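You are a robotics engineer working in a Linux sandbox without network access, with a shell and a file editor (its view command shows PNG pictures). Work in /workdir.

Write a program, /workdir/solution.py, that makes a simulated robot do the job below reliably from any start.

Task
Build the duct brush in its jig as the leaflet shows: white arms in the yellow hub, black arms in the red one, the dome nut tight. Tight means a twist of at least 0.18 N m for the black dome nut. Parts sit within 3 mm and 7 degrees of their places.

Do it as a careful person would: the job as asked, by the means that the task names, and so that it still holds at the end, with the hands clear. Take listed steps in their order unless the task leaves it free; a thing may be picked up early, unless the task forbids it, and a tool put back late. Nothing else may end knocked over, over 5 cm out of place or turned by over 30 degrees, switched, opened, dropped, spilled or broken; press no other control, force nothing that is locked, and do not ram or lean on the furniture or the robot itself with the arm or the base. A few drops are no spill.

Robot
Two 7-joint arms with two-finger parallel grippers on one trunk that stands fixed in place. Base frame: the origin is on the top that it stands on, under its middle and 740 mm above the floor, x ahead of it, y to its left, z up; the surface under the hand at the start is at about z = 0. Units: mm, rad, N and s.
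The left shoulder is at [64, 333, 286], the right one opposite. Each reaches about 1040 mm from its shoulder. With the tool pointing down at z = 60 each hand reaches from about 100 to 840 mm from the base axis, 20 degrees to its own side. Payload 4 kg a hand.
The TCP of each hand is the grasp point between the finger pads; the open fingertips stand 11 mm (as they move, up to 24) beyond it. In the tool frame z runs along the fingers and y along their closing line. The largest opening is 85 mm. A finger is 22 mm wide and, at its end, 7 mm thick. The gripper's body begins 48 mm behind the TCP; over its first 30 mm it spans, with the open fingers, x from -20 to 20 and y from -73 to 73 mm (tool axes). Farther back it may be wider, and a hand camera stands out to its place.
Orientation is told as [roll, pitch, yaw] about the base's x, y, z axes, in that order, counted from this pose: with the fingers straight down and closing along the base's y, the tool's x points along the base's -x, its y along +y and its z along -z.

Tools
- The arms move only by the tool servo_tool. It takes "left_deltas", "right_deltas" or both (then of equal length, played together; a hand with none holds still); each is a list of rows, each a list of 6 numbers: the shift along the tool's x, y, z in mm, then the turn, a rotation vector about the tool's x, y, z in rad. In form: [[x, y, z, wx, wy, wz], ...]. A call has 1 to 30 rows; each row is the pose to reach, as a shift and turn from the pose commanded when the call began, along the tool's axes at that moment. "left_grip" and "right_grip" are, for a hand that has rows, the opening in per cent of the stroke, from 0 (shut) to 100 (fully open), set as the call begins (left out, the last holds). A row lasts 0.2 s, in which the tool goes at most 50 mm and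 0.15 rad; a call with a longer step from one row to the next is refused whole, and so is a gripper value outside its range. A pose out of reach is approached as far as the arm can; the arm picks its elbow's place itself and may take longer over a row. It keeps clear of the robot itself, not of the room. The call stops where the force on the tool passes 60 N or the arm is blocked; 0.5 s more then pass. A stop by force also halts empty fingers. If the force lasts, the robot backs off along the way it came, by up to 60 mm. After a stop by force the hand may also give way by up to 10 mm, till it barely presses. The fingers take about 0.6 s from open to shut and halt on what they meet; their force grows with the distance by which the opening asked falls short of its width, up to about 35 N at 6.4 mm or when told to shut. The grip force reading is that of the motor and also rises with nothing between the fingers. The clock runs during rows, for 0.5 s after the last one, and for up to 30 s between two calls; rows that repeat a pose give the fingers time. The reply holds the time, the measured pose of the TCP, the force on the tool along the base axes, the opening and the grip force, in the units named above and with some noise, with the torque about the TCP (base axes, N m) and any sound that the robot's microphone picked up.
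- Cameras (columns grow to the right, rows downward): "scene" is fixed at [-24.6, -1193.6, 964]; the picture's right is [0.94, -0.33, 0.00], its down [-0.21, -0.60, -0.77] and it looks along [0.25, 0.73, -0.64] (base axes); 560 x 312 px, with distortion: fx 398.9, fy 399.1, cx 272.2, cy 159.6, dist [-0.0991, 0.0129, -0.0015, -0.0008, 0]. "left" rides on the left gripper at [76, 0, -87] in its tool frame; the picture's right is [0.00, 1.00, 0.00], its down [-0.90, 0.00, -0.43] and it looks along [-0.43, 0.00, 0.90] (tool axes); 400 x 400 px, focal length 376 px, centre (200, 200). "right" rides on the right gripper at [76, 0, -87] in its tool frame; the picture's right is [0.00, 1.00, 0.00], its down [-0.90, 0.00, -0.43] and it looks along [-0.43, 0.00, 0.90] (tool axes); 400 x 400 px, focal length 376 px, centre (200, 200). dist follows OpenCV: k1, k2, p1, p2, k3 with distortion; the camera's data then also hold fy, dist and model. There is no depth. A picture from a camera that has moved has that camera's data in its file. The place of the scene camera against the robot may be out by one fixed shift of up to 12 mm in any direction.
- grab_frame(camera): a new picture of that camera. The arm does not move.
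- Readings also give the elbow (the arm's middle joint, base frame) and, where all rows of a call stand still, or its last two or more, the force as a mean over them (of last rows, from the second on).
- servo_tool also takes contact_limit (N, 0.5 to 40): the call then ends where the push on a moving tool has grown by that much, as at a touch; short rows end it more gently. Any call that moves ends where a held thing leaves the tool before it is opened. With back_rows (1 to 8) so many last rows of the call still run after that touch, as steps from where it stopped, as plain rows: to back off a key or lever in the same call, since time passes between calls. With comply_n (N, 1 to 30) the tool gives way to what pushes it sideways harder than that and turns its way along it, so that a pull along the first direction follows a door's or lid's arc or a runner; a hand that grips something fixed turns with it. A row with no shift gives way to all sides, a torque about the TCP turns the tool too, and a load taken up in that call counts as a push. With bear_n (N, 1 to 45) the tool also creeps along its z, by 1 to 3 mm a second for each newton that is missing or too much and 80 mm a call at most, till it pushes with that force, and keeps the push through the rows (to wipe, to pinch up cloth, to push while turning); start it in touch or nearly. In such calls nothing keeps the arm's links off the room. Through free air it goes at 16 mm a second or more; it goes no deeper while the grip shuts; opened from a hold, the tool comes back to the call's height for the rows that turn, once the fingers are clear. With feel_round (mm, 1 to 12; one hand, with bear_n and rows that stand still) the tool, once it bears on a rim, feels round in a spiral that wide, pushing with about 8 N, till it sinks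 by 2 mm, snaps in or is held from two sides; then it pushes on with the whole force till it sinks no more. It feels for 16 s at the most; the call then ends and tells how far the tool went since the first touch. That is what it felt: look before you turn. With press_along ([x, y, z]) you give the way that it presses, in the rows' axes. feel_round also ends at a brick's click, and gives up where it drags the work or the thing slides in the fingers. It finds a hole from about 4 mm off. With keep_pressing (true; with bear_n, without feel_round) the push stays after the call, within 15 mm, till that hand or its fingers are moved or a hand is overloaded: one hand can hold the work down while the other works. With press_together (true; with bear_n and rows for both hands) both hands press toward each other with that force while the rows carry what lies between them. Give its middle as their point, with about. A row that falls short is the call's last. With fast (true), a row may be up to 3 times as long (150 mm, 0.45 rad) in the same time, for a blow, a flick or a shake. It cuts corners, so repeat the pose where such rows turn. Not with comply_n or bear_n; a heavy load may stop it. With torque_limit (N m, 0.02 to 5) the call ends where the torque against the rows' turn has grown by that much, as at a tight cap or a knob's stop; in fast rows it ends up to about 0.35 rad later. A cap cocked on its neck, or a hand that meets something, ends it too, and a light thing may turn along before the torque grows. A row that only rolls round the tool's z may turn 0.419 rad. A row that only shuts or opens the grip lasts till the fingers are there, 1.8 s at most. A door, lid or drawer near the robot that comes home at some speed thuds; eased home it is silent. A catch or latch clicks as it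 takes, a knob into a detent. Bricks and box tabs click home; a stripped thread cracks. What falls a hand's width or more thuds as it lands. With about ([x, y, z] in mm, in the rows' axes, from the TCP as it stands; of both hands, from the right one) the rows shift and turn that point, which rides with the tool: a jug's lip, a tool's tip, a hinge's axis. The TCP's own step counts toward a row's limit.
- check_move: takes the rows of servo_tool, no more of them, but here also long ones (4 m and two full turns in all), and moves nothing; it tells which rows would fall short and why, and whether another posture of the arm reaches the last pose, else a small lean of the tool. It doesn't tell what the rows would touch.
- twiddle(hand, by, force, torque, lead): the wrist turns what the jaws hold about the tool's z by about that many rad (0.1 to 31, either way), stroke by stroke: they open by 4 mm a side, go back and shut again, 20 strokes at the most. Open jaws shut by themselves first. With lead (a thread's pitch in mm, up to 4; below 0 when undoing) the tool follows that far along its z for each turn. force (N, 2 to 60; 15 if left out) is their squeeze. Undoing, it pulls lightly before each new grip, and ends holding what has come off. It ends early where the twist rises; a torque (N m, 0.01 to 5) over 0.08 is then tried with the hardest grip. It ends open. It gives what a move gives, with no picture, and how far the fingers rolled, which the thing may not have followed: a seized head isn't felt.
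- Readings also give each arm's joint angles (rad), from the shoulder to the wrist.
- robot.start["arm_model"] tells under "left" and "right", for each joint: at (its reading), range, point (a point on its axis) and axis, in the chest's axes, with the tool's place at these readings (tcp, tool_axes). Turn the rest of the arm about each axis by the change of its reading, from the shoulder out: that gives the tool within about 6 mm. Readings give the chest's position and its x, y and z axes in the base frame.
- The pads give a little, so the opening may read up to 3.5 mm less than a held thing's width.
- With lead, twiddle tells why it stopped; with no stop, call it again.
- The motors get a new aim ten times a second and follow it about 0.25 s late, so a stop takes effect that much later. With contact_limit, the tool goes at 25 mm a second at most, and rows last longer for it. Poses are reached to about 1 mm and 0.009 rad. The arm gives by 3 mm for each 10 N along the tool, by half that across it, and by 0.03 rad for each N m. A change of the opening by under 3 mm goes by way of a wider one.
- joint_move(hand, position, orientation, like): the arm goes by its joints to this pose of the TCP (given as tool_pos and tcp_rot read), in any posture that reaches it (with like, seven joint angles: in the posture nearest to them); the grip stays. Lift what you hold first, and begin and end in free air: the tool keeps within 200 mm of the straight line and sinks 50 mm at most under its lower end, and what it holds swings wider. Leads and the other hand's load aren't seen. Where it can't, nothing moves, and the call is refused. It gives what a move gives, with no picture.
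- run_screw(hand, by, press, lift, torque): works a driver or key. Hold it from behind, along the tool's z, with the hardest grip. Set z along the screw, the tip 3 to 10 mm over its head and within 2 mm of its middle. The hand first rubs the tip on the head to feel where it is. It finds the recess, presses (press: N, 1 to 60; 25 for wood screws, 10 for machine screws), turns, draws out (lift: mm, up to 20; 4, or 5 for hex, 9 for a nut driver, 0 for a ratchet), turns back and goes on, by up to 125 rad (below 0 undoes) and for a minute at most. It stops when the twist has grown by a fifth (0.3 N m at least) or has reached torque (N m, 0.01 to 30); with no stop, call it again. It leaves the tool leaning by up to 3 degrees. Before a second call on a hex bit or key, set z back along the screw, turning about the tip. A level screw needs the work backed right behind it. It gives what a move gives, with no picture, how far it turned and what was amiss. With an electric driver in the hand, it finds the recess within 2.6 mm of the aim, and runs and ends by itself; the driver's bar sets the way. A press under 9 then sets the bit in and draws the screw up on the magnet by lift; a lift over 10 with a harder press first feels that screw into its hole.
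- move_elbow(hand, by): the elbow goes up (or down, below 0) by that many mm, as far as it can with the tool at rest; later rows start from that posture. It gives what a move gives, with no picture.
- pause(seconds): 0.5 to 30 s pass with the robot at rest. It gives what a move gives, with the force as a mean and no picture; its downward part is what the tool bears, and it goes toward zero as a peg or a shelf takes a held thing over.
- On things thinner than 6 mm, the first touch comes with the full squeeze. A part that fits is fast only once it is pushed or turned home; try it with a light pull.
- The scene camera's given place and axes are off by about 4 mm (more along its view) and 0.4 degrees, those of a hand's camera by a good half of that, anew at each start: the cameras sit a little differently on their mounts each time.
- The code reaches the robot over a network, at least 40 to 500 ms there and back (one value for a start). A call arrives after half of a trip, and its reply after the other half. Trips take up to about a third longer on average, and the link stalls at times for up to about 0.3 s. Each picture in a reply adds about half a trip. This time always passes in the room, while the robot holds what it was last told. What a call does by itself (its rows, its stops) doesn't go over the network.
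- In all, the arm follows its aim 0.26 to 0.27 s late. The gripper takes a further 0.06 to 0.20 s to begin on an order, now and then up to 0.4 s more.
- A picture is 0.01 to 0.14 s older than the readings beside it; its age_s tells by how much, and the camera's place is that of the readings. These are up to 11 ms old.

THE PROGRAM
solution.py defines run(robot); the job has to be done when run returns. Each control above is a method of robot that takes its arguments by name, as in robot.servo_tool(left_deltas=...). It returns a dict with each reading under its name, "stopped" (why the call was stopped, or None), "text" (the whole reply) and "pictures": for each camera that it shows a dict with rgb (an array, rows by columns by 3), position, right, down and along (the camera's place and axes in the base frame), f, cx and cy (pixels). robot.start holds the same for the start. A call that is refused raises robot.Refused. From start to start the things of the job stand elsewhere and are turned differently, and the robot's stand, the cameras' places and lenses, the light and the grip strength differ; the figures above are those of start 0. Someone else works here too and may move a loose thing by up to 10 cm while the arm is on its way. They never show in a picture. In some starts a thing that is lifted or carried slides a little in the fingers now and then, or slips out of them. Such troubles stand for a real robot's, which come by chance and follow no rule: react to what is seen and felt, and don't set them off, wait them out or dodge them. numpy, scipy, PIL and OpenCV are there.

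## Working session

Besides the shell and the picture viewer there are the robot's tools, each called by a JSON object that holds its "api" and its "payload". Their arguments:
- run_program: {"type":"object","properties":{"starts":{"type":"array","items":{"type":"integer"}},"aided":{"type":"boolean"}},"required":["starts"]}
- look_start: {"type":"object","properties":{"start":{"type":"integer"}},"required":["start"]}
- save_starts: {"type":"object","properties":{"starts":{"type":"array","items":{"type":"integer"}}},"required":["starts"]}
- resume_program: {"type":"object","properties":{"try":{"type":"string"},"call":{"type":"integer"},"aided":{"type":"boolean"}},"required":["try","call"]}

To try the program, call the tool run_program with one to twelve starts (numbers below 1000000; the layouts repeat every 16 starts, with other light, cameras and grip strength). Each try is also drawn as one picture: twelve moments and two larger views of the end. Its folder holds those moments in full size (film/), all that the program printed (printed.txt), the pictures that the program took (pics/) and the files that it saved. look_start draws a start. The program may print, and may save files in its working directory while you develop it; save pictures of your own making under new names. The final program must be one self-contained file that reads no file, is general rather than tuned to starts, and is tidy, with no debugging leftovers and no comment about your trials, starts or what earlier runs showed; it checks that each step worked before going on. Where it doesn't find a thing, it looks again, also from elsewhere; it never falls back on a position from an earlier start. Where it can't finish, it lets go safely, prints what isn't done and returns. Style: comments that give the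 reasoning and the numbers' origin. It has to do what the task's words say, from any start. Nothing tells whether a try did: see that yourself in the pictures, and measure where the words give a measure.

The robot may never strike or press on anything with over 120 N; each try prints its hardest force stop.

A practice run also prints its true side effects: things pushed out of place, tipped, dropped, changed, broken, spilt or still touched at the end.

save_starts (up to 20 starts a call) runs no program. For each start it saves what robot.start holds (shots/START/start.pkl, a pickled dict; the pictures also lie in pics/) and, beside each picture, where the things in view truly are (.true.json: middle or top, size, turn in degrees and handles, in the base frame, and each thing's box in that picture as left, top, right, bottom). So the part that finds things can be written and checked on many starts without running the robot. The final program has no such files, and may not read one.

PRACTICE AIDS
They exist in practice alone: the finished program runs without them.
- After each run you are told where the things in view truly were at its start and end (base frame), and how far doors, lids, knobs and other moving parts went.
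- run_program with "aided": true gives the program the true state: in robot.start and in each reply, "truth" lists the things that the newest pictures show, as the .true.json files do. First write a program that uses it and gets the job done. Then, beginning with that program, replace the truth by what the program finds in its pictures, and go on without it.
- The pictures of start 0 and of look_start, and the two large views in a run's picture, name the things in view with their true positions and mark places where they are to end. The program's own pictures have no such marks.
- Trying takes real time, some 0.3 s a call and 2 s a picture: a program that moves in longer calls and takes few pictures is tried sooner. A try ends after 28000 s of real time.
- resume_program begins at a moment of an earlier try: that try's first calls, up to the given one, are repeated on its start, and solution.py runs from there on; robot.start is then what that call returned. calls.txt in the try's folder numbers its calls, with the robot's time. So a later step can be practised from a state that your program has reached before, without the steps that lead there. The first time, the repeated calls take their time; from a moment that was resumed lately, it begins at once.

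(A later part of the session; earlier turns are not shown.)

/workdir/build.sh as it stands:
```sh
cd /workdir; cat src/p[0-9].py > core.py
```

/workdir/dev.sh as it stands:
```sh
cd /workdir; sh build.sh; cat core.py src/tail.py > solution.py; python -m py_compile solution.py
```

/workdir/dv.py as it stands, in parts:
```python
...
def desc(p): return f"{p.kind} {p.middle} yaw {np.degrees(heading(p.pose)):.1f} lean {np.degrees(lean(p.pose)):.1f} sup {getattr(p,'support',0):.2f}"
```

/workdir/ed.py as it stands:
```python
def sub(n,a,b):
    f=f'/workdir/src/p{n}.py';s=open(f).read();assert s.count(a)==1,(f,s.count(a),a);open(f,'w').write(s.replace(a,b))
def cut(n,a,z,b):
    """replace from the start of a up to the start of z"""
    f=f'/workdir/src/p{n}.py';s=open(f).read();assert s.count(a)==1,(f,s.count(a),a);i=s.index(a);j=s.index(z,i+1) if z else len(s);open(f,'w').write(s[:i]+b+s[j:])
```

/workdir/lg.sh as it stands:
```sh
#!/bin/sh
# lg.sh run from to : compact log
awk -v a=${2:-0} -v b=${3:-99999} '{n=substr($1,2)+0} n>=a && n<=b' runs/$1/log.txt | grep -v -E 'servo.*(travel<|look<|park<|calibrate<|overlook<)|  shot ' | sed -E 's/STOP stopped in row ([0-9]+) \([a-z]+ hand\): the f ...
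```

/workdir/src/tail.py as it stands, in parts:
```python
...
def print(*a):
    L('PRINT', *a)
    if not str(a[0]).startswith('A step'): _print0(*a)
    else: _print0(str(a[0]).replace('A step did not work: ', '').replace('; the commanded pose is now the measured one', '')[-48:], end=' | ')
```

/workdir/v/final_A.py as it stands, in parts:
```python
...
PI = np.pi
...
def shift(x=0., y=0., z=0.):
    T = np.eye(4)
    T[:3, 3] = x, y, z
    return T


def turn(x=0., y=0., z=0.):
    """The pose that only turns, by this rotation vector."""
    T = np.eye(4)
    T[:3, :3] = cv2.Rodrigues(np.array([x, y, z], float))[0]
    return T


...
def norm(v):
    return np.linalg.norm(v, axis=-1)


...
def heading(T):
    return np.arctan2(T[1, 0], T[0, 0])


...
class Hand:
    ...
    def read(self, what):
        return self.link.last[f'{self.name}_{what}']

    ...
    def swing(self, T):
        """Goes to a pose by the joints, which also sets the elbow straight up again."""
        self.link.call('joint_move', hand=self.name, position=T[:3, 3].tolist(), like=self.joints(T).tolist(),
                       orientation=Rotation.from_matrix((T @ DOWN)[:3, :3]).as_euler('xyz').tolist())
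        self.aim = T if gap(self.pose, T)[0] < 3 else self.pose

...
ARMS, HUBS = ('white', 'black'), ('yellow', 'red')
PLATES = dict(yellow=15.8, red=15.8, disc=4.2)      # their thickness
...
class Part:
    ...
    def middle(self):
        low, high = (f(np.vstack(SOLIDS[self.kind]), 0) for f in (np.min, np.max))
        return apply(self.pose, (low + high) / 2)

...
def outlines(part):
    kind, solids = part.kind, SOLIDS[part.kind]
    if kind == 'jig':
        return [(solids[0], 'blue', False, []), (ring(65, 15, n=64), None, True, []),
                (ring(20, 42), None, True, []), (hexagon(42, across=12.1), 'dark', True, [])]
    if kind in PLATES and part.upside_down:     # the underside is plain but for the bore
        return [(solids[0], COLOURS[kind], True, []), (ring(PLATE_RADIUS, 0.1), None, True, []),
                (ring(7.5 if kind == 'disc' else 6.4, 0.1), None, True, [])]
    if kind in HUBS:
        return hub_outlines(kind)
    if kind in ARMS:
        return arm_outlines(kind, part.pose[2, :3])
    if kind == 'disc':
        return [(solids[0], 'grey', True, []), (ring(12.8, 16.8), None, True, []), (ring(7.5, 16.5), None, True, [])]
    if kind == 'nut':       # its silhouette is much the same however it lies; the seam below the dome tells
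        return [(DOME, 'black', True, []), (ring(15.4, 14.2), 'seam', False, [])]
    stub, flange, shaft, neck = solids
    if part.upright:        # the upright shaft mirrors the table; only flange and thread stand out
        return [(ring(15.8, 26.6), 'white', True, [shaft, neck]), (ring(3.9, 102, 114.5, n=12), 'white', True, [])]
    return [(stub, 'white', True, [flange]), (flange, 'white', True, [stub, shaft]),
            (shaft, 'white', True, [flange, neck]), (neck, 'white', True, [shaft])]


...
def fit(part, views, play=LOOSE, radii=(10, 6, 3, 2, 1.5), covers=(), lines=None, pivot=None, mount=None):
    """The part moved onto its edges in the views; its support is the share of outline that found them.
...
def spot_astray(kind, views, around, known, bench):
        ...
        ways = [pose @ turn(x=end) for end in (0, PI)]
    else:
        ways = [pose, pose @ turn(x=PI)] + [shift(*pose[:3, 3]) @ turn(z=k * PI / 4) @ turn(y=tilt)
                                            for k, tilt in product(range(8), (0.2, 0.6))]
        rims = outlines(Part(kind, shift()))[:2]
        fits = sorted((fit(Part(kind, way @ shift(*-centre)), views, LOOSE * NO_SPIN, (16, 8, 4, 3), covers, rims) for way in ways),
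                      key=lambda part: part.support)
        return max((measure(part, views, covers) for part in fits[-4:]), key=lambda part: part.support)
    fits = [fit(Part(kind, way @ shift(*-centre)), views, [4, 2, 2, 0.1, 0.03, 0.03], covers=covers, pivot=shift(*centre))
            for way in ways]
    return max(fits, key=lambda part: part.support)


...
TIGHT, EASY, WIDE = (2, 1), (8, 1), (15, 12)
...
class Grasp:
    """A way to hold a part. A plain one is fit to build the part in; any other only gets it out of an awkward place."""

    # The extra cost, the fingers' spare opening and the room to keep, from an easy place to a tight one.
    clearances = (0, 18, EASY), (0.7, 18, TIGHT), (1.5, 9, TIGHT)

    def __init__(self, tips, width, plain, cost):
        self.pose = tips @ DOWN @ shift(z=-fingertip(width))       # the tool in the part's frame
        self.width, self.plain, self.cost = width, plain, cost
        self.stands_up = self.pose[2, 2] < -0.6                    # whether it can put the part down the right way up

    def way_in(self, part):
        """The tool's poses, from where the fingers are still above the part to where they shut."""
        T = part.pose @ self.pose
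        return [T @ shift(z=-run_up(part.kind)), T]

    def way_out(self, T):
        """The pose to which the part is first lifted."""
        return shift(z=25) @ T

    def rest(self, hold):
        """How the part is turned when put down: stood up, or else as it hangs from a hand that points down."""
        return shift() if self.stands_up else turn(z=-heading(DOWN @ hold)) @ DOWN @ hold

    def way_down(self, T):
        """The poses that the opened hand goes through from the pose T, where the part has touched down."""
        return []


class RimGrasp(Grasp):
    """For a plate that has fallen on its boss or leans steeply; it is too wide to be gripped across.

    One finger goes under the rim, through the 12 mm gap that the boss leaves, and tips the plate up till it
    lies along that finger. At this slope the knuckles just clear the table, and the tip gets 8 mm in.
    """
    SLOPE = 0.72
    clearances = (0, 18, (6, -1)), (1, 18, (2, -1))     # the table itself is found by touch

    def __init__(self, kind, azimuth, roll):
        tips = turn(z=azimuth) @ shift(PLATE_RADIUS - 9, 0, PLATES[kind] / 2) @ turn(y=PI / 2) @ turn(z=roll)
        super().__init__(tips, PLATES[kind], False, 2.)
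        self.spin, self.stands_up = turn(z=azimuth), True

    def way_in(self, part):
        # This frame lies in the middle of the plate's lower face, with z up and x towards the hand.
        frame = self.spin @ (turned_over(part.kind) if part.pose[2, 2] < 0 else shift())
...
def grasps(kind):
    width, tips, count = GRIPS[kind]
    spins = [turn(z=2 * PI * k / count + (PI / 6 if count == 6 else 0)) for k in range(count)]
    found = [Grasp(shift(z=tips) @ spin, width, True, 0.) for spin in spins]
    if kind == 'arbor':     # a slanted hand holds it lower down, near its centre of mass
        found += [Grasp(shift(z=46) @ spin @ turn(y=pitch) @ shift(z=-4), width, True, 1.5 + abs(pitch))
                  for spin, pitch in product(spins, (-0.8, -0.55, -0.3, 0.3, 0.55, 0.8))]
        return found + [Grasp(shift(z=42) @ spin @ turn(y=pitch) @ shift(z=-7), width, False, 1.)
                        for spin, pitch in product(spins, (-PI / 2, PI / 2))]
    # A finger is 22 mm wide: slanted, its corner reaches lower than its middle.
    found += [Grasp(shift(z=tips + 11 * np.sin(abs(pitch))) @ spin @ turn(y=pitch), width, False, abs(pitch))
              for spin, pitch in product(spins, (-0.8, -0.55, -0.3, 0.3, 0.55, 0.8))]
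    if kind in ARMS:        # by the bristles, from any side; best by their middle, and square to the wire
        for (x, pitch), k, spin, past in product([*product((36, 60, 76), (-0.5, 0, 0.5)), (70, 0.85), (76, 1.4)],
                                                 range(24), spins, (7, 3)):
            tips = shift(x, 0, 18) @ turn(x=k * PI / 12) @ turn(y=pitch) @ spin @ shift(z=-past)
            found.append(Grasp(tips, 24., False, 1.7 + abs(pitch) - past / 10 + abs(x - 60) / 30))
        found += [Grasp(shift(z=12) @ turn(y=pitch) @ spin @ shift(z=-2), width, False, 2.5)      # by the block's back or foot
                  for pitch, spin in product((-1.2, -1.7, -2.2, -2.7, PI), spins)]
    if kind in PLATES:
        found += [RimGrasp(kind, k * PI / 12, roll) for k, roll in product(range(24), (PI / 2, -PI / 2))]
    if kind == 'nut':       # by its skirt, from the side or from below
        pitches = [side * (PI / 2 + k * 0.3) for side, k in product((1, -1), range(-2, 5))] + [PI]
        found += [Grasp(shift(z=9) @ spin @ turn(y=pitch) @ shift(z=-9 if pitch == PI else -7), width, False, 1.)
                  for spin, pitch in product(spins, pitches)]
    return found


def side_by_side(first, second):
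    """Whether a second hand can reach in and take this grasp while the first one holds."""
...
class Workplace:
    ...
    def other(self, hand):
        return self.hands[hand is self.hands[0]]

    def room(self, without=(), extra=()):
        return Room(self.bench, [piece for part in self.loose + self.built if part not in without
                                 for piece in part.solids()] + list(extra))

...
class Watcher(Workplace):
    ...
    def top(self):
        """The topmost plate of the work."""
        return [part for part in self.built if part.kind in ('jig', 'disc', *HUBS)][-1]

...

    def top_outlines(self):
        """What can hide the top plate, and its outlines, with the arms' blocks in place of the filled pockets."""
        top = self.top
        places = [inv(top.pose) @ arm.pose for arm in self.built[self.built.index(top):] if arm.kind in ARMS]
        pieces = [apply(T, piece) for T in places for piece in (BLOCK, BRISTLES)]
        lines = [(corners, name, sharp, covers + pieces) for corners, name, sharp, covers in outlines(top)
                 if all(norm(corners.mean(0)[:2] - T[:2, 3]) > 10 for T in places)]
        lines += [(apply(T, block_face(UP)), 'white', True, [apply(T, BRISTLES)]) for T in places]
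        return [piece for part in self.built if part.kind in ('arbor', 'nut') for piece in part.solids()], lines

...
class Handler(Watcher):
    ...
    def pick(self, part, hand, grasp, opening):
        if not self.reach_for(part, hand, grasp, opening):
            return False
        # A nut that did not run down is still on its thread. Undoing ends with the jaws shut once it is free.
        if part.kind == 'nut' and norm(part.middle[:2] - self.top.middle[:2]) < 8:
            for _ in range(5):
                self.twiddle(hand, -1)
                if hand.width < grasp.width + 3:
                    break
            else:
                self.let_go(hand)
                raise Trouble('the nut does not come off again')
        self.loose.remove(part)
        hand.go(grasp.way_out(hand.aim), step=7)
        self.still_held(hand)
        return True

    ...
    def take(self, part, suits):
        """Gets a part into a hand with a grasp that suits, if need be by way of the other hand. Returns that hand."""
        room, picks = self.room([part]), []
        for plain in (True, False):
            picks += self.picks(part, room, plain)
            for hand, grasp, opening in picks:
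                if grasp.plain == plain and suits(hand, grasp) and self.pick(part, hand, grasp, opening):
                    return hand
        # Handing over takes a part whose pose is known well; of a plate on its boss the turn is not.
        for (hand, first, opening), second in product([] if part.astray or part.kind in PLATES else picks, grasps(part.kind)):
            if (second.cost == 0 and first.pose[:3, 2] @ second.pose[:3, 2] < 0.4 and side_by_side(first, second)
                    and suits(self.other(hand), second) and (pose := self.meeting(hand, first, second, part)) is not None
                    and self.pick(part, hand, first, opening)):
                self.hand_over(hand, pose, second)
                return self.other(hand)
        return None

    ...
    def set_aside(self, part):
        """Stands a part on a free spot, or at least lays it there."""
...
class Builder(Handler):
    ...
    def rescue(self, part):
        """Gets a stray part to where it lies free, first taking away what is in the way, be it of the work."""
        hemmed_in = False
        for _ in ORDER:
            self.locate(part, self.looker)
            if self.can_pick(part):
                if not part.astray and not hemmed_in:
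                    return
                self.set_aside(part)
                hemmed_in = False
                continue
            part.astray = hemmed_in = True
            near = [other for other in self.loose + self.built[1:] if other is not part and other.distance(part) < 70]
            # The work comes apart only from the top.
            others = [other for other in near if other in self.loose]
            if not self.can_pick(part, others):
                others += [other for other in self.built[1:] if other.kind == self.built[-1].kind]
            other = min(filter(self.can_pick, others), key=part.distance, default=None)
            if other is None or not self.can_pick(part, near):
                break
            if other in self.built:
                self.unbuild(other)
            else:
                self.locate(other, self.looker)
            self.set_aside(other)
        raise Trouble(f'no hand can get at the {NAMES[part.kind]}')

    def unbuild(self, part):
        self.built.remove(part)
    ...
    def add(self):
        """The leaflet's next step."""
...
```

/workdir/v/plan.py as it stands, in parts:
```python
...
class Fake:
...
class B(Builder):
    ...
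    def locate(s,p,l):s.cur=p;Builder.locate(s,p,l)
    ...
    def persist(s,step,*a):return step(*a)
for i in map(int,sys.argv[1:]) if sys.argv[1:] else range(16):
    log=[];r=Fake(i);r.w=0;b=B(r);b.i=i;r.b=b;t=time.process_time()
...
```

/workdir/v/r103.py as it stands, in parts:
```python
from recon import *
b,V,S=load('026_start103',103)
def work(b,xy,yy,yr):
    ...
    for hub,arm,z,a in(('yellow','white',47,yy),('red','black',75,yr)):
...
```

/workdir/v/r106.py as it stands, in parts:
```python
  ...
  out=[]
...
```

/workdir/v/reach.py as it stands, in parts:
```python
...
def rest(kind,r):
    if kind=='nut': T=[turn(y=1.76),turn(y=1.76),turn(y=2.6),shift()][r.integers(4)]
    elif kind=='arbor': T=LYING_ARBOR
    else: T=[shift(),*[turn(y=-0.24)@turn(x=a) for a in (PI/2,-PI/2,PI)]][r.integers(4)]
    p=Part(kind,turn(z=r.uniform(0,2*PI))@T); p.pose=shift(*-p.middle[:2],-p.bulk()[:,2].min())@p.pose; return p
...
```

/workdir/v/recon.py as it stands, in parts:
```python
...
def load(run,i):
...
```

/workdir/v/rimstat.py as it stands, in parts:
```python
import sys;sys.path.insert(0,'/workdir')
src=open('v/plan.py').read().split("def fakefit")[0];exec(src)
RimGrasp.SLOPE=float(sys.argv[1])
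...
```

```bash
cd /workdir; grep -h -B1 -A3 "close_on .* nut" runs/02[135]*/log.txt | grep "grip<close_on" | sed -E 's/.* w ([0-9.]+) .*/\1/' | sort -n | tr '\n' ' '; python - <<'E'
from ed import *
sub(4,'''    clearances = (0, 18, EASY), (0.7, 18, TIGHT), (1.5, 9, TIGHT)

''','''    clearances = (0, 18, EASY), (0.7, 18, TIGHT), (1.5, 9, TIGHT)
    firm = True     # the part stays as it was measured, so that the other hand can take it over

''')
sub(4,'''class RimGrasp(Grasp):
''','''class LooseGrasp(Grasp):
    """For a round part that has rolled against something: the fingers come from wherever there is room."""
    firm = False

    def __init__(self, tips, past, width, cost):
        super().__init__(tips @ shift(z=-past), width, False, 3.2 + cost - past / 10)


class RimGrasp(Grasp):
''')
sub(4,'''    SLOPE = 0.72
''','''    SLOPE = 0.72
    firm = False        # the turn of a plate does not show from below
''')
sub(4,'''        return found + [Grasp(shift(z=42) @ spin @ turn(y=pitch) @ shift(z=-7), width, False, 1.)
                        for spin, pitch in product(spins, (-PI / 2, PI / 2))]
''','''        found += [Grasp(shift(z=42) @ spin @ turn(y=pitch) @ shift(z=-7), width, False, 1.)
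                  for spin, pitch in product(spins, (-PI / 2, PI / 2))]
        # By the shaft, the stub or the thread; the farther from its centre of mass, the more it may swing.
        places = [*product((42, 56, 70), (0, -0.4, 0.4)), (9, 0), (9, 0.4), (9, 0.8), (98, 0), (98, -0.4), (98, -0.8)]
        return found + [LooseGrasp(shift(z=z) @ turn(z=k * PI / 12) @ turn(y=PI / 2 + pitch) @ turn(z=flip), past,
                                   12 if z < 83 else 8, abs(pitch) + abs(z - 46) / 30)
                        for (z, pitch), k, flip, past in product(places, range(24), (0, PI), (6, 2.5))]
''')
sub(4,'''                  for spin, pitch in product(spins, pitches)]
''','''                  for spin, pitch in product(spins, pitches)]
        # It is nearly a ball, 31 mm across, 33 from end to end, and 39 from the skirt's edge to the dome.
        found += [LooseGrasp(shift(z=15) @ turn(y=pitch) @ turn(x=tilt) @ spin, past, 35, abs(np.sin(2 * heading(spin))) / 2)
                  for pitch, tilt, spin, past in product(np.arange(1, 3.8, 0.35), (0, -0.35, 0.35, -0.7, 0.7), spins, (7, 3))]
''')
sub(6,'''        # Handing over takes a part whose pose is known well; of a plate on its boss the turn is not.
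        for (hand, first, opening), second in product([] if part.astray or part.kind in PLATES else picks, grasps(part.kind)):
            if (second.cost == 0 and''','''        # Handing over takes a part whose pose is known well; a plate is too wide for two hands.
        for (hand, first, opening), second in product([] if part.astray or part.kind in PLATES else picks, grasps(part.kind)):
            if (first.firm and second.cost == 0 and''')
sub(4,'''    firm = False        # the turn of a plate does not show from below
''','')
sub(3,'''    if kind in ARMS:
        ways = [pose @ turn(z=end) @ turn(x=k * PI / 4) for end, k in product((0, PI), range(8))]
    elif kind == 'arbor':
        ways = [pose @ turn(x=end) for end in (0, PI)]
    else:
''','''    if kind in ARMS:
        ways = [pose @ turn(z=end) @ turn(x=k * PI / 4) for end, k in product((0, PI), range(8))]
        play = [4, 2, 2, 0.1, 0.03, 0.03]
    elif kind == 'arbor':       # stub and thread look like more shaft; its flats are taken to face sideways
        pose = pose @ turn(z=np.arctan2(pose[2, 1], pose[2, 0]) + PI / 2)
        ways = [pose @ turn(x=end) @ shift(z=along) for end, along in product((0, PI), range(-35, 36, 7))]
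        play = [2, 2, 5, 0.03, 0.03, 0.01]
    else:
''')
sub(3,'''    fits = [fit(Part(kind, way @ shift(*-centre)), views, [4, 2, 2, 0.1, 0.03, 0.03], covers=covers, pivot=shift(*centre))
            for way in ways]
''','''    fits = [fit(Part(kind, way @ shift(*-centre)), views, play, covers=covers, pivot=shift(*centre)) for way in ways]
''')
E
sh build.sh; cd v; (python reach.py 8 nut > r1.txt &  python reach.py 8 arbor > r2.txt; wait); cat r1.txt r2.txt | cut -c1-150; (python r103.py > r1.txt & python r106.py > r2.txt; wait); cat r1.txt r2.txt | cut -c1-200
```

```text
31.0 31.2 31.3 31.3 31.3 31.5 31.5 31.5 31.5 31.6 31.6 31.6 31.6 31.6 31.6 31.6 31.6 31.6 31.7 31.8 31.8 31.8 31.9 31.9 31.9 32.0 32.1 32.1     0 board nut [423.97 205.39  25.39] yaw 162.2 lean 100.8 sup 0.00
    2 board nut [393.18  73.08  15.89] yaw 162.7 lean 100.8 sup 0.00
    4 jig nut [400.58 -94.81  15.89] yaw -161.2 lean 100.8 sup 0.00
    5 jig nut [297.1  155.83  15.89] yaw -108.9 lean 100.8 sup 0.00
    5 jig nut [308.46 194.48  15.89] yaw 15.0 lean 100.8 sup 0.00
    5 board nut [219.95 270.54  15.89] yaw -39.1 lean 100.8 sup 0.00
    6 jig nut [307.26 113.39  15.89] yaw 133.2 lean 100.8 sup 0.00
    6 board nut [258.64 184.69  15.89] yaw -29.1 lean 100.8 sup 0.00
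    7 board nut [ 306.57 -142.43   15.89] yaw -31.1 lean 100.8 sup 0.00
    10 jig nut [415.22 -41.51  15.89] yaw 76.3 lean 100.8 sup 0.00
    12 jig nut [337.71 -75.18  15.89] yaw -23.2 lean 100.8 sup 0.00
    12 free nut [ 485.36 -116.44   15.89] yaw 75.5 lean 100.8 sup 0.00
    14 board nut [417.4  324.5   25.39] yaw 162.3 lean 100.8 sup 0.00
    14 free nut [103.37  17.04  15.89] yaw -63.8 lean 100.8 sup 0.00
    15 free nut [375.19 271.15  15.89] yaw -174.5 lean 100.8 sup 0.00
    15 free nut [124.33 278.85  15.89] yaw 21.4 lean 100.8 sup 0.00
nut {'board': '41/47', 'free': '40/44', 'jig': '19/25', 'tall': '5/9', 'base': '2/3'} 67s
arbor {'jig': '41/41', 'free': '26/26', 'board': '50/50', 'base': '8/8', 'tall': '3/3'} 152s
nut [339.26  99.36  15.18] yaw 55.8 lean 101.1 sup 0.81 [[  0.11   0.83   0.55 330.46]
 [  0.16  -0.56   0.81  86.41]
 [  0.98   0.    -0.19  18.25]
 [  0.     0.     0.     1.  ]] 86.26879184895542
False True True 10
  
      left
      (10.6, 0.17, False, 4, [356.0, 119.0, 11.0])
      (10.6, 0.17, False, 4, [356.0, 119.0, 11.0])
      (6.6, 0.15, False, 4, [356.0, 119.0, 7.0])
      (6.6, 0.15, False, 4, [356.0, 119.0, 7.0])
      (5.1, 0.23, False, 31, [363.0, 88.0, 20.0])
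  
      right
      (10.6, 0.6, False, 4, [356.0, 119.0, 11.0])
      (10.6, 0.6, False, 4, [356.0, 119.0, 11.0])
      (6.6, 0.6, False, 4, [356.0, 119.0, 7.0])
      (6.6, 0.6, False, 4, [356.0, 119.0, 7.0])
      (6.1, 0.71, False, 20, [313.0, 96.0, 6.0])
(157, 160) ['arbor [371.16 192.18  20.5 ] yaw -22.0 lean 97.8 sup 0.00'] ['arbor [372.78 196.7   12.51] yaw -27.5 lean 97.8 sup 0.41']
(157, 160, 162, 166) ['arbor [375.03 190.8   20.5 ] yaw -26.0 lean 97.8 sup 0.00'] ['arbor [378.25 197.58  22.45] yaw -26.8 lean 97.9 sup 0.33']
(251, 253) ['arbor [372.66 189.18  20.5 ] yaw -22.0 lean 97.8 sup 0.00'] ['arbor [372.43 195.96  12.51] yaw -27.2 lean 97.8 sup 0.44']
(247, 249, 251, 253) ['arbor [375.03 190.8   20.5 ] yaw -26.0 lean 97.8 sup 0.00'] ['arbor [378.37 197.68  22.5 ] yaw -26.8 lean 97.9 sup 0.36']
(168, 170, 173, 176, 178, 181, 183) arbor [380.35 196.15  29.7 ] yaw -23.8 lean 89.8 sup 0.59 [ 0.06 89.81  0.19]
True True [('white [253.95 131.63  14.75] yaw -35.0 lean 0.0 sup 0.00', True), ('white [488.33 257.91  14.75] yaw -165.0 lean 0.0 sup 0.00', True), ('white [417.67 173.91  14.75] yaw -15.0 lean 0.0 su
  
      left
      (27.3, 0.19, False, 0, [358.0, 174.0, 27.0])
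      (27.3, 0.19, False, 0, [358.0, 174.0, 27.0])
      (23.8, 0.17, False, 0, [358.0, 174.0, 24.0])
  
      right
      (27.3, 0.69, False, 0, [358.0, 174.0, 27.0])
      (23.8, 0.68, False, 0, [358.0, 174.0, 24.0])
      (23.4, 0.8, False, 15, [382.0, 163.0, 23.0])
(214, 217, 219, 221, 226, 230) arbor [380.52 196.09  29.39] yaw -23.9 lean 90.3 sup 0.76 [-0.04 89.71 -0.29]
True True [('white [253.95 131.63  14.75] yaw -35.0 lean 0.0 sup 0.00', True), ('white [488.33 257.91  14.75] yaw -165.0 lean 0.0 sup 0.00', True), ('white [417.67 173.91  14.75] yaw -15.0 lean 0.0 su
  
      left
      (26.6, 0.19, False, 0, [370.0, 145.0, 27.0])
      (26.6, 0.19, False, 0, [370.0, 145.0, 27.0])
      (23.1, 0.18, False, 0, [370.0, 145.0, 23.0])
  
      right
      (26.6, 0.67, False, 0, [370.0, 145.0, 27.0])
      (23.1, 0.66, False, 0, [370.0, 145.0, 23.0])
      (22.8, 0.66, False, 15, [347.0, 155.0, 23.0])
(257, 259, 261, 263, 267, 270) arbor [380.8  196.19  30.06] yaw 156.4 lean 89.5 sup 0.55 [ -0.03 -89.46   0.54]
True True [('white [253.95 131.63  14.75] yaw -35.0 lean 0.0 sup 0.00', True), ('white [488.33 257.91  14.75] yaw -165.0 lean 0.0 sup 0.00', True), ('white [417.67 173.91  14.75] yaw -15.0 lean 0.0 su
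  
      left
      (27.8, 0.19, False, 1, [359.0, 174.0, 28.0])
      (27.8, 0.19, False, 1, [359.0, 174.0, 28.0])
      (24.3, 0.18, False, 1, [359.0, 174.0, 24.0])
  
      right
      (27.8, 0.7, False, 1, [359.0, 174.0, 28.0])
      (24.3, 0.69, False, 1, [359.0, 174.0, 24.0])
      (24.0, 0.82, False, 15, [382.0, 163.0, 24.0])
```

```bash
cd /workdir; sed -i 's/T=\[turn(y=1.76),turn(y=1.76),turn(y=2.6),shift()\]/T=[turn(y=-1.76),turn(y=-1.76),turn(y=-2.6),shift()]/' v/reach.py; cd v; python reach.py 8 nut | cut -c1-150
```

```text
nut {'board': '46/46', 'free': '44/44', 'jig': '26/26', 'tall': '8/9', 'base': '3/3'} 156s
```

```bash
cd /workdir; tail -3 runs/026_start103/calls.txt; cd v; cat > mk103.py <<'E'
from r103 import *
st=pickle.load(open('/workdir/shots/103/start.pkl','rb'))
hs=[dict(cast=h.cast,mount=h.mount,aim=h.aim,parked=True) for h in b.hands]
d=dict(listed=1,work_in_doubt=False,setbacks=3)
pickle.dump(dict(states={1:(hs,d,[(p.kind,p.pose) for p in b.loose],[(p.kind,p.pose) for p in b.built])},bench={k:v for k,v in b.bench.__dict__.items() if k!='grid'},start={k:v for k,v in st.items() if k!='pictures'}),open('/workdir/runs/026_start103/state.pkl','wb'))
E
python mk103.py; cd ..; printf '2889 runs/023_start47 1028 1086 disc 355 -157\n1685 runs/026_start103 1 703 nut 350 110\n' > resume.txt; sh dev.sh; ls hook.py
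```

```text
701 1677.1 s servo_tool
702 1677.3 s grab_frame
703 1685.0 s servo_tool
nut [339.26  99.36  15.18] yaw 55.8 lean 101.1 sup 0.81 [[  0.11   0.83   0.55 330.46]
 [  0.16  -0.56   0.81  86.41]
 [  0.98   0.    -0.19  18.25]
 [  0.     0.     0.     1.  ]] 86.26879184895542
ls: cannot access 'hook.py': No such file or directory
```

{"api": "resume_program", "payload": {"try": "026_start103", "call": 703, "aided": false}}

```text
start 103: the program ran to its end; ended at 3099 s after 490 calls; force stops 0; side effects: none; picture: runs/028_start103/film.png
truly, at the start (base frame, mm): round jig middle [407.0, 24.0, 21.0], turned 140.0 degrees; hexagon arbor middle [428.0, 155.0, 67.0], turned -133.0 degrees; yellow hub middle [318.0, 419.0, 20.0], turned -27.0 degrees; white brush arm middle [180.0, 347.0, 15.0], turned 129.0 degrees; white brush arm middle [239.0, 115.0, 15.0], turned -159.0 degrees; white brush arm middle [314.0, 260.0, 24.0], turned -133.0 degrees; white brush arm middle [491.0, 433.0, 17.0], turned 80.0 degrees; white brush arm middle [156.0, 203.0, 15.0], turned 160.0 degrees; white brush arm middle [527.0, 246.0, 17.0], turned -176.0 degrees; red hub middle [198.0, -424.0, 20.0], turned -137.0 degrees; black brush arm middle [353.0, -222.0, 24.0], turned -7.0 degrees; black brush arm middle [227.0, -13.0, 15.0], turned -95.0 degrees; black brush arm middle [311.0, -141.0, 16.0], turned -24.0 degrees; black brush arm middle [202.0, -182.0, 16.0], turned -96.0 degrees; black brush arm middle [476.0, -235.0, 24.0], turned -90.0 degrees; grey cover disc middle [413.0, -417.0, 17.0], turned -71.0 degrees
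truly, at the end (base frame, mm): round jig middle [375.0, 33.0, 21.0], turned 139.0 degrees; yellow hub middle [375.0, 33.0, 61.0], turned -162.0 degrees; white brush arm middle [359.0, -41.0, 66.0], turned -102.0 degrees; white brush arm middle [447.0, 56.0, 66.0], turned 18.0 degrees; white brush arm middle [431.0, -18.0, 66.0], turned -42.0 degrees; white brush arm middle [303.0, 9.0, 66.0], turned -162.0 degrees; white brush arm middle [319.0, 84.0, 66.0], turned 138.0 degrees; white brush arm middle [390.0, 107.0, 66.0], turned 78.0 degrees; red hub middle [375.0, 33.0, 90.0], turned -103.0 degrees; black brush arm middle [301.0, 51.0, 94.0], turned 166.0 degrees; black brush arm middle [323.0, -22.0, 94.0], turned -133.0 degrees; black brush arm middle [396.0, -40.0, 94.0], turned -73.0 degrees; black brush arm middle [448.0, 15.0, 94.0], turned -13.0 degrees; black brush arm middle [353.0, 105.0, 94.0], turned 107.0 degrees; black brush arm middle [427.0, 88.0, 94.0], turned 47.0 degrees; grey cover disc middle [375.0, 32.0, 112.0], turned -91.0 degrees
no hand can get at the red hub. | The brush is built and its nut is tight.
time 3099 calls 1193 shots 113 cpu 191 elbow-wall 104
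```

```bash
cd /workdir; ls -la --time-style=full-iso runs/028_start103 | head; grep -E "ASTRAY|TROUBLE|UNBUILD|SET ASIDE|HAND OVER|STEP|close_on.*(nut|red|disc)" runs/028_start103/log.txt | cut -c1-170; n=$(grep TROUBLE runs/028_start103/log.txt | head -1 | sed -E 's/\[([0-9]+) .*/\1/'); W=190 ./lg.sh 028_start103 $((n-30)) $((n+25)) | grep -v "drive<" | head -50
```

```text
total 5676
drwxr-xr-x   4 agent agent    4096 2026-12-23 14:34:21.166693279 +0000 .
drwxr-xr-x 114 agent agent    4096 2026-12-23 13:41:05.934836774 +0000 ..
-rw-r--r--   1 agent agent   28221 1970-01-01 00:00:00.000000000 +0000 calls.txt
drwxr-xr-x   2 agent agent    4096 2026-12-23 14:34:21.070693284 +0000 film
-rw-r--r--   1 agent agent 1301347 1970-01-01 00:00:00.000000000 +0000 film.png
-rw-r--r--   1 agent agent   74238 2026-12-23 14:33:11.714696398 +0000 log.txt
drwxr-xr-x   2 agent agent   12288 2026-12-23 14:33:06.642491990 +0000 pics
-rw-r--r--   1 agent agent     129 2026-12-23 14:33:11.714696398 +0000 printed.txt
-rw-r--r--   1 agent agent  125354 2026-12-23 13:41:05.941065943 +0000 solution.py
[703 0] STEP add ['nut'] cpu 2
[709 1704] UNBUILD disc [380.4  23.5 111.5] yaw -0.0 lean 0.0 sup 0.00
[709 1704] SET ASIDE disc [380.4  23.5 111.5] yaw -0.0 lean 0.0 sup 0.00
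[712 1718]  close_on left disc Grasp cost 0.0 slack 0.60 tilt 0 [array([380.4,  23.5, 133.9])]
[726 1749] UNBUILD black [354.7  94.   93.8] yaw 110.0 lean 0.0 sup 0.00
[726 1749] SET ASIDE black [354.7  94.   93.8] yaw 110.0 lean 0.0 sup 0.00
[744 1796] UNBUILD black [306.5  36.5  93.8] yaw 170.0 lean 0.0 sup 0.00
[744 1796] SET ASIDE black [306.5  36.5  93.8] yaw 170.0 lean 0.0 sup 0.00
[758 1833] UNBUILD black [428.6  81.   93.8] yaw 50.0 lean 0.0 sup 0.00
[758 1833] SET ASIDE black [428.6  81.   93.8] yaw 50.0 lean 0.0 sup 0.00
[770 1870] UNBUILD black [332.2 -33.9  93.8] yaw -130.0 lean 0.0 sup 0.00
[770 1870] SET ASIDE black [332.2 -33.9  93.8] yaw -130.0 lean 0.0 sup 0.00
[783 1911] UNBUILD black [454.3  10.5  93.8] yaw -10.0 lean 0.0 sup 0.00
[783 1911] SET ASIDE black [454.3  10.5  93.8] yaw -10.0 lean 0.0 sup 0.00
[797 1960] UNBUILD black [406.  -47.   93.8] yaw -70.0 lean 0.0 sup 0.00
[797 1960] SET ASIDE black [406.  -47.   93.8] yaw -70.0 lean 0.0 sup 0.00
[811 2010] UNBUILD red [380.4  23.5  89. ] yaw -160.0 lean 0.0 sup 0.00
[811 2010] SET ASIDE red [380.4  23.5  89. ] yaw -160.0 lean 0.0 sup 0.00
[811 2010] TROUBLE no hand can get at the red hub set_aside<rescue<add
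[837 2122] UNBUILD white [322.1  70.7  65.8] yaw 141.0 lean 0.0 sup 0.00
[837 2122] SET ASIDE white [322.1  70.7  65.8] yaw 141.0 lean 0.0 sup 0.00
[860 2193] SET ASIDE nut [321.8 130.   14.6] yaw 20.7 lean 104.6 sup 0.00
[863 2204]  close_on right nut LooseGrasp cost 2.5 slack 0.25 tilt 13 [array([317.6, 128.5,  30.5])]
[914 2316] SET ASIDE red [373.5  32.6  89.8] yaw -160.8 lean 0.5 sup 0.00
[917 2329]  close_on right red Grasp cost 0.6 slack 0.60 tilt 32 [array([371.6,  45.2, 120.2])]
[935 2370] SET ASIDE nut [198.  117.7  16.1] yaw -150.7 lean 85.4 sup 0.00
[940 2387]  close_on left nut Grasp cost 0.8 slack 0.54 tilt 40 [array([206.8, 123.4,  33.9])]
[982 2468] STEP add ['red'] cpu 166
[999 2504]  close_on right red Grasp cost 0.0 slack 0.38 tilt 0 [array([282.1, 320. ,  51.8])]
[1014 2532] STEP add ['black'] cpu 170
[1040 2584] STEP add ['black'] cpu 173
[1061 2635] STEP add ['black'] cpu 176
[1081 2678] STEP add ['black'] cpu 179
[1101 2717] STEP add ['black'] cpu 181
[1122 2768] STEP add ['black'] cpu 184
[1141 2809] STEP add ['disc'] cpu 186
[1152 2837]  close_on left disc Grasp cost 0.0 slack 0.55 tilt 1 [array([579.1, 220.6,  30. ])]
[1166 2863] STEP add ['nut'] cpu 188
[1173 2880]  close_on left nut Grasp cost 0.0 slack 0.39 tilt 0 [array([ 438.9, -240.5,   36.4])]
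[783 1911] search {'nut': 1} ['nut[340. 98.]0.94']
[783 1911] measure nut [339. 99.2 14.4] yaw 54.4 lean 102.0 sup 0.83 moved [-0.6 0.9 -1.5] 
[783 1911] UNBUILD black [454.3 10.5 93.8] yaw -10.0 lean 0.0 sup 0.00
[783 1911] SET ASIDE black [454.3 10.5 93.8] yaw -10.0 lean 0.0 sup 0.00
[785 1927] close_on right black Grasp cost 0.0 slack 0.66 tilt 0 [array([415.8, 17.3, 118. ])]
[786 1930] servo r 10 [414.6 17.9 118.1] F [-0.2 0. -0.1] w 30.3 {'contact_limit': 5} close_on<reach_for<pick
[787 1931] servo r 1 [414.6 17.9 118.4] F [ 0.2 -0.8 0.9] w 11.8 {'right_grip': 0.0} grip<close_on<reach_for
[788 1933] servo r 4 [415.3 17.5 143.5] F [-1. -0.7 -0.9] w 11.8 pick<set_aside
[790 1939] servo r 10 [339.7 259.2 48. ] F [0.8 0.5 1.2] w 11.8 {'contact_limit': 4} TOUCH put_down<set_aside<rescue
[791 1940] servo r 1 [339.7 259.1 47.8] F [ 0.7 -0.2 0.1] w 27.8 {'right_grip': 32.9} grip<let_go<put_down
[792 1941] servo r 5 [339.9 259.3 92.5] F [-0.6 -0.4 -0.5] w 27.8 let_go<put_down<set_aside
[797 1960] search {'nut': 1} ['nut[340. 98.]0.94']
[797 1960] measure nut [339.1 99.3 14.3] yaw 54.7 lean 101.6 sup 0.85 moved [-0.4 1.2 -1.7] 
[797 1960] UNBUILD black [406. -47. 93.8] yaw -70.0 lean 0.0 sup 0.00
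[797 1960] SET ASIDE black [406. -47. 93.8] yaw -70.0 lean 0.0 sup 0.00
[799 1977] close_on right black Grasp cost 0.0 slack 0.59 tilt 0 [array([392.7, -10.3, 118. ])]
[800 1980] servo r 9 [392. -10.1 117.6] F [ 0. 0.2 -0.8] w 27.8 {'contact_limit': 5} close_on<reach_for<pick
[801 1981] servo r 1 [392.1 -10.1 117.7] F [-0.5 0. -0.1] w 12.0 {'right_grip': 0.0} grip<close_on<reach_for
[802 1982] servo r 4 [392.1 -10.3 142.4] F [-0.1 0.2 -0.8] w 12.0 pick<set_aside
[804 1990] servo r 10 [ 480.3 -305.3 47.3] F [-0.7 -0.1 -0.1] w 12.0 {'contact_limit': 4} TOUCH put_down<set_aside<rescue
[805 1991] servo r 1 [ 480.4 -305.3 47.2] F [ 0.9 -0.1 -0.4] w 28.1 {'right_grip': 32.9} grip<let_go<put_down
[806 1993] servo r 5 [ 480.8 -305.8 92. ] F [ 0.4 -0.3 -1.6] w 28.1 let_go<put_down<set_aside
[811 2010] search {'nut': 1} ['nut[340. 98.]0.94']
[811 2010] measure nut [338.7 99.3 14.5] yaw 55.7 lean 101.5 sup 0.89 moved [-0.8 1. -1.5] 
[811 2010] UNBUILD red [380.4 23.5 89. ] yaw -160.0 lean 0.0 sup 0.00
[811 2010] SET ASIDE red [380.4 23.5 89. ] yaw -160.0 lean 0.0 sup 0.00
[811 2010] TROUBLE no hand can get at the red hub set_aside<rescue
[811 2010] PRINT A step did not work: no hand can get at the red hub.
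[816 2056] measure red [380.4 22.7 89.7] yaw -162.3 lean 0.4 sup 0.91 moved [ 0. -0.8 0.7] 
[820 2067] search {'black': 1} ['black[ 338. -242.]0.83']
[820 2067] measure black [ 341.6 -240.5 23.8] yaw 179.9 lean 0.0 sup 0.76 moved [3.7 1.2 0.1] 
[826 2088] search {'black': 1} ['black[378. 261.]0.80']
[826 2088] measure black [382.1 259.5 23.6] yaw 0.9 lean 0.0 sup 0.76 moved [ 4.6 -1.5 -0.1] 
[831 2102] search {'black': 1} ['black[ 461. -343.]0.88']
[831 2102] measure black [ 461.5 -340.6 22.6] yaw -119.7 lean 0.0 sup 0.79 moved [ 0.3 2.2 -1.2] 
```

```bash
cd /workdir; W=200 ./lg.sh 028_start103 831 935 | grep -v -E "drive<|search" | head -75
```

```text
[831 2102] measure black [ 461.5 -340.6 22.6] yaw -119.7 lean 0.0 sup 0.79 moved [ 0.3 2.2 -1.2] 
[837 2122] measure nut [339.3 99.4 14.8] yaw 55.1 lean 101.1 sup 0.84 moved [ 0.1 1.1 -1.1] 
[837 2122] UNBUILD white [322.1 70.7 65.8] yaw 141.0 lean 0.0 sup 0.00
[837 2122] SET ASIDE white [322.1 70.7 65.8] yaw 141.0 lean 0.0 sup 0.00
[839 2141] close_on left white Grasp cost 1.0 slack 0.43 tilt 15 [array([303. , 80.5, 85.4])]
[840 2143] servo l 10 [302.4 79.8 85.3] F [ 0. -0.3 0.6] w 42.2 {'contact_limit': 5} close_on<reach_for<pick
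[841 2145] servo l 1 [302.4 80.1 85.5] F [ 0.3 0.1 -0.5] w 23.6 {'left_grip': 0.0} grip<close_on<reach_for
[842 2146] servo l 4 [302.9 78.7 106. ] F [ 3.3 -5.1 -12. ] w 23.6 pick<set_aside
[845 2156] servo l 10 [ 301.8 -335.3 68.5] F [-0.5 0.5 0.1] w 23.6 {'contact_limit': 4} TOUCH put_down<set_aside<rescue
[846 2157] servo l 1 [ 300.4 -334.9 69. ] F [0.1 0.3 0.1] w 40.7 {'left_grip': 47.1} grip<let_go<put_down
[847 2158] servo l 5 [ 301.1 -323.2 113.8] F [ 0.2 -0.4 -0.1] w 40.7 let_go<put_down<set_aside
[851 2174] joint l 0 [489.3 294.7 640.7] F [-0.6 -0.1 0.2] w 40.7 swing<park<look
[860 2193] measure nut [321.8 130. 14.6] yaw 20.7 lean 104.6 sup 0.78 moved [ 5.6 -0.4 -1.3] 
[860 2193] SET ASIDE nut [321.8 130. 14.6] yaw 20.7 lean 104.6 sup 0.00
[863 2204] fit reach_for<pick nut [321.8 130. 14.6] yaw 20.4 lean 104.6 sup 0.88 moved [-0. 0. -0.] 
[863 2204] close_on right nut LooseGrasp cost 2.5 slack 0.25 tilt 13 [array([317.6, 128.5, 30.5])]
[864 2207] servo r 10 [317.5 129. 30.3] F [-0.6 0. -0.5] w 53.0 {'contact_limit': 5} close_on<reach_for<pick
[865 2209] servo r 1 [317.7 128.8 31.6] F [-0.3 0.2 2.8] w 36.5 {'right_grip': 0.0} grip<close_on<reach_for
[866 2210] servo r 4 [317.5 128.6 56.3] F [0. 0.2 0.2] w 36.5 pick<set_aside
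[869 2215] servo r 10 [198.9 119.5 32.7] F [-0.1 -0.7 1.8] w 36.5 {'contact_limit': 4} TOUCH put_down<set_aside<rescue
[870 2216] servo r 1 [199.2 120.1 32.6] F [-0.8 0.2 0.6] w 51.3 {'right_grip': 60.0} grip<let_go<put_down
[871 2218] servo r 5 [199.3 119.8 77.7] F [0.4 0.2 0.2] w 51.3 let_go<put_down<set_aside
[877 2229] measure nut [197.7 117.6 15.9] yaw -151.3 lean 85.8 sup 0.94 moved [ 0.4 1.9 -0.1] 
[880 2238] check left left hand would fall short: row 15, 16, 17, 18 (row 15: the arm would meet the other arm; short by 27.0 mm and 0.0 rad; no clear posture reaches the last pose from here; it does 
[881 2238] check left left hand would fall short: row 15, 16, 17 (row 15: the arm would meet the other arm; short by 27.0 mm and 0.0 rad; no clear posture reaches the last pose from here; it does with
[882 2238] check left left hand would fall short: row 13, 14, 15 (row 13: the arm would meet the other arm; short by 29.0 mm and 0.0 rad; no clear posture reaches the last pose from here; it does with
[888 2252] measure white [ 289.2 -342. 23.7] yaw 4.3 lean 0.0 sup 0.92 moved [ 0.7 -0.1 -0.1] 
[894 2262] measure black [198.9 -81. 14.9] yaw 59.7 lean 0.0 sup 0.73 moved [0.9 1.9 0.1] 
[901 2277] measure black [400.1 519.6 15.2] yaw 149.4 lean 0.0 sup 0.74 moved [-0.1 0.3 0.5] 
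[906 2292] measure black [559. 399.4 13.8] yaw 59.3 lean 0.0 sup 0.83 moved [-0.2 -2.1 -1. ] 
[910 2305] measure disc [578.9 220.6 7.6] yaw -0.0 lean 1.0 sup 0.88 moved [-8.6 -2. -0.9] 
[914 2316] measure red [373.5 32.6 89.8] yaw -160.8 lean 0.5 sup 0.91 moved [-6.9 9.9 0. ] 
[914 2316] SET ASIDE red [373.5 32.6 89.8] yaw -160.8 lean 0.5 sup 0.00
[917 2329] fit reach_for<pick red [375.6 33.1 89.6] yaw -161.1 lean 0.5 sup 0.77 moved [ 2.1 0.5 -0.1] 
[917 2329] close_on right red Grasp cost 0.6 slack 0.60 tilt 32 [array([371.6, 45.2, 120.2])]
[918 2332] servo r 10 [372.4 44.8 119.4] F [0.4 0.3 0.1] w 42.8 {'contact_limit': 5} close_on<reach_for<pick
[919 2333] servo r 1 [371.5 45.6 119.5] F [-0.4 -0.1 0. ] w 24.0 {'right_grip': 0.0} grip<close_on<reach_for
[920 2335] servo r 4 [371.7 45.4 144.8] F [-0.1 0. -2.1] w 24.0 pick<set_aside
[924 2346] servo r 10 [268.8 313.7 53.4] F [-0.3 1.5 1.1] w 24.0 {'contact_limit': 4} TOUCH put_down<set_aside<make_room
[925 2347] servo r 1 [269.6 313.4 53.3] F [-0.2 0. 0. ] w 40.4 {'right_grip': 47.1} grip<let_go<put_down
[926 2349] servo r 5 [248.6 302.1 91.5] F [-0.5 -0.1 -0.4] w 40.4 let_go<put_down<set_aside
[935 2370] measure nut [198. 117.7 16.1] yaw -150.7 lean 85.4 sup 0.94 moved [1.3 1.1 0.1] 
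[935 2370] SET ASIDE nut [198. 117.7 16.1] yaw -150.7 lean 85.4 sup 0.00
```

```bash
cd /workdir; python - <<'E'
from ed import *
sub(7,'''                others += [other for other in self.built[1:] if other.kind == self.built[-1].kind]
''','''                on_arbor = [other for other in self.loose if other is not part and self.on_axis(other)]
                others += on_arbor or [other for other in self.built[1:] if other.kind == self.built[-1].kind]
''')
sub(7,'''            self.set_aside(other)
        raise''','''            self.set_aside(other)
            if other.astray:        # until it is measured, much room has to be kept round it
                self.locate(other, self.looker)
        raise''')
sub(5,'''    def top_outlines(self):''','''    def on_axis(self, part):
        return norm(part.middle[:2] - self.top.middle[:2]) < 8

    def top_outlines(self):''')
sub(6,'''part.kind == 'nut' and norm(part.middle[:2] - self.top.middle[:2]) < 8:''','''part.kind == 'nut' and self.on_axis(part):''')
E
sh build.sh; cd v; cat > t103.py <<'E'
import os; os.chdir('/workdir')
import r103
src=open('v/plan.py').read(); exec(src[:src.index('for i in map')])
log=[];r=Fake(103);r.w=0;b=B(r);b.i=7;r.b=b
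b.persist(b.get_ready); b.bench=r103.b.bench; b.built=r103.b.built; b.loose=r103.b.loose; b.loose[0].astray=True; b.listed=1
b.bench.search=lambda views,wanted,loose,built,around:[Part(b.cur.kind,b.cur.pose)]
t=time.time()
try: b.add()
finally: print(' '.join(log),len(b.built),time.time()-t,[desc(p) for p in b.loose])
E
(timeout 170 python t103.py > r1.txt 2>&1 & cd ..; timeout 170 python v/plan.py 0 4 6 > v/r2.txt 2>&1; wait); tail -12 r1.txt | cut -c1-900; cut -c1-300 r2.txt
```

```text
nut [339.26  99.36  15.18] yaw 55.8 lean 101.1 sup 0.81 [[  0.11   0.83   0.55 330.46]
 [  0.16  -0.56   0.81  86.41]
 [  0.98   0.    -0.19  18.25]
 [  0.     0.     0.     1.  ]] 86.26879184895542
Ldis >aside[580. 220.] Lbla >aside[440. 240.] Lbla >aside[ 220. -120.] Lbla >aside[ 380. -260.] Lbla >aside[ 300. -240.] Lbla >aside[ 460. -260.] Lbla >aside[ 340. -340.] Lred >aside[580. 360.] Lwhi >aside[420. 440.] Rnut*2.9 >aside[200.  80.] Rnut*1.0 Lnut >aside[200. -60.] Lwhi 9 155.58061504364014 ['disc [580.  220.    6.5] yaw 0.0 lean 0.0 sup 0.00', 'black [440.   240.    22.25] yaw 120.0 lean 0.0 sup 0.00', 'black [ 220.   -120.     12.75] yaw -150.0 lean 0.0 sup 0.00', 'black [ 380.   -260.     22.25] yaw 60.0 lean 0.0 sup 0.00', 'black [ 300.   -240.     22.25] yaw -150.0 lean 0.0 sup 0.00', 'black [ 460.   -260.     22.25] yaw -90.0 lean 0.0 sup 0.00', 'black [ 340.   -340.     22.25] yaw -30.0 lean 0.0 sup 0.00', 'red [580. 360.  12.] yaw -150.0 lean 0.0 sup 0.00', 'nut [200.   -60.    13.96] yaw -60.0 lean 0.0 sup 0.81']
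0 cpu 56 sim 1088 wall 97 j3 1.6 swings 12 lim 0.06 Lwhi*1.0 >aside[480,280] Lbla*0.3 >aside[600,160] Larb Ryel Rwhi*1.0 Lwhi Rwhi Rwhi >aside[240,120] Rwhi Rwhi Rwhi Lbla >aside[400,140] Lwhi Rred*0.3 >aside[ 320,-640] Rred Lbla Rbla*0.6 >aside[ 260,-340] Lbla Rbla Rbla Rbla Lbla Rdis Rnut
4 cpu 40 sim 1043 wall 80 j3 1.3 swings 8 lim 0.09 Ljig JIG->[ 378,-178] Larb*1.0 Rarb Ryel Rwhi Rwhi Rwhi Rwhi Lbla >aside[ 200,-140] Lwhi*1.0 Rwhi Rbla*0.3 >aside[ 380,-640] Rbla*0.3 >aside[ 460,-640] Rwhi Rred Lbla Rbla Lbla Lbla*0.3 >aside[220,-80] Lbla Rbla Rbla Rdis Rnut
6 cpu 40 sim 1020 wall 193 j3 1.5 swings 13 lim 0.09 Rarb*1.8 Lyel*0.3 >aside[580,480] Lyel Lwhi Rwhi Lwhi*0.3 >aside[340,320] Rwhi Lwhi Lwhi Rbla >aside[340,280] Lwhi Lred Lbla Lbla Lbla Rbla Lbla Lbla >aside[ 260,-320] Lbla Rdis Lnut*1.0 Rnut
```

```bash
cd /workdir; cp -r src v/src_bak7; cp core.py solution.py; cp core.py v/final_B.py; python -m py_compile solution.py; diff v/final_A.py solution.py; grep -c "development only" solution.py
```

```text
904,905c904,908
<     elif kind == 'arbor':
<         ways = [pose @ turn(x=end) for end in (0, PI)]
---
>         play = [4, 2, 2, 0.1, 0.03, 0.03]
>     elif kind == 'arbor':       # stub and thread look like more shaft; its flats are taken to face sideways
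>         pose = pose @ turn(z=np.arctan2(pose[2, 1], pose[2, 0]) + PI / 2)
>         ways = [pose @ turn(x=end) @ shift(z=along) for end, along in product((0, PI), range(-35, 36, 7))]
>         play = [2, 2, 5, 0.03, 0.03, 0.01]
913,914c916
<     fits = [fit(Part(kind, way @ shift(*-centre)), views, [4, 2, 2, 0.1, 0.03, 0.03], covers=covers, pivot=shift(*centre))
<             for way in ways]
---
>     fits = [fit(Part(kind, way @ shift(*-centre)), views, play, covers=covers, pivot=shift(*centre)) for way in ways]
1137a1140
>     firm = True     # the part stays as it was measured, so that the other hand can take it over
1161a1165,1172
> class LooseGrasp(Grasp):
>     """For a round part that has rolled against something: the fingers come from wherever there is room."""
>     firm = False
> 
>     def __init__(self, tips, past, width, cost):
>         super().__init__(tips @ shift(z=-past), width, False, 3.2 + cost - past / 10)
> 
> 
1218,1219c1229,1235
<         return found + [Grasp(shift(z=42) @ spin @ turn(y=pitch) @ shift(z=-7), width, False, 1.)
<                         for spin, pitch in product(spins, (-PI / 2, PI / 2))]
---
>         found += [Grasp(shift(z=42) @ spin @ turn(y=pitch) @ shift(z=-7), width, False, 1.)
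>                   for spin, pitch in product(spins, (-PI / 2, PI / 2))]
>         # By the shaft, the stub or the thread; the farther from its centre of mass, the more it may swing.
>         places = [*product((42, 56, 70), (0, -0.4, 0.4)), (9, 0), (9, 0.4), (9, 0.8), (98, 0), (98, -0.4), (98, -0.8)]
>         return found + [LooseGrasp(shift(z=z) @ turn(z=k * PI / 12) @ turn(y=PI / 2 + pitch) @ turn(z=flip), past,
>                                    12 if z < 83 else 8, abs(pitch) + abs(z - 46) / 30)
>                         for (z, pitch), k, flip, past in product(places, range(24), (0, PI), (6, 2.5))]
1235a1252,1254
>         # It is nearly a ball, 31 mm across, 33 from end to end, and 39 from the skirt's edge to the dome.
>         found += [LooseGrasp(shift(z=15) @ turn(y=pitch) @ turn(x=tilt) @ spin, past, 35, abs(np.sin(2 * heading(spin))) / 2)
>                   for pitch, tilt, spin, past in product(np.arange(1, 3.8, 0.35), (0, -0.35, 0.35, -0.7, 0.7), spins, (7, 3))]
1533a1553,1555
>     def on_axis(self, part):
>         return norm(part.middle[:2] - self.top.middle[:2]) < 8
> 
1691c1713
<         if part.kind == 'nut' and norm(part.middle[:2] - self.top.middle[:2]) < 8:
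---
>         if part.kind == 'nut' and self.on_axis(part):
1786c1808
<         # Handing over takes a part whose pose is known well; of a plate on its boss the turn is not.
---
>         # Handing over takes a part whose pose is known well; a plate is too wide for two hands.
1788c1810
<             if (second.cost == 0 and first.pose[:3, 2] @ second.pose[:3, 2] < 0.4 and side_by_side(first, second)
---
>             if (first.firm and second.cost == 0 and first.pose[:3, 2] @ second.pose[:3, 2] < 0.4 and side_by_side(first, second)
1966c1988,1989
<                 others += [other for other in self.built[1:] if other.kind == self.built[-1].kind]
---
>                 on_arbor = [other for other in self.loose if other is not part and self.on_axis(other)]
>                 others += on_arbor or [other for other in self.built[1:] if other.kind == self.built[-1].kind]
1974a1998,1999
>             if other.astray:        # until it is measured, much room has to be kept round it
>                 self.locate(other, self.looker)
0
```

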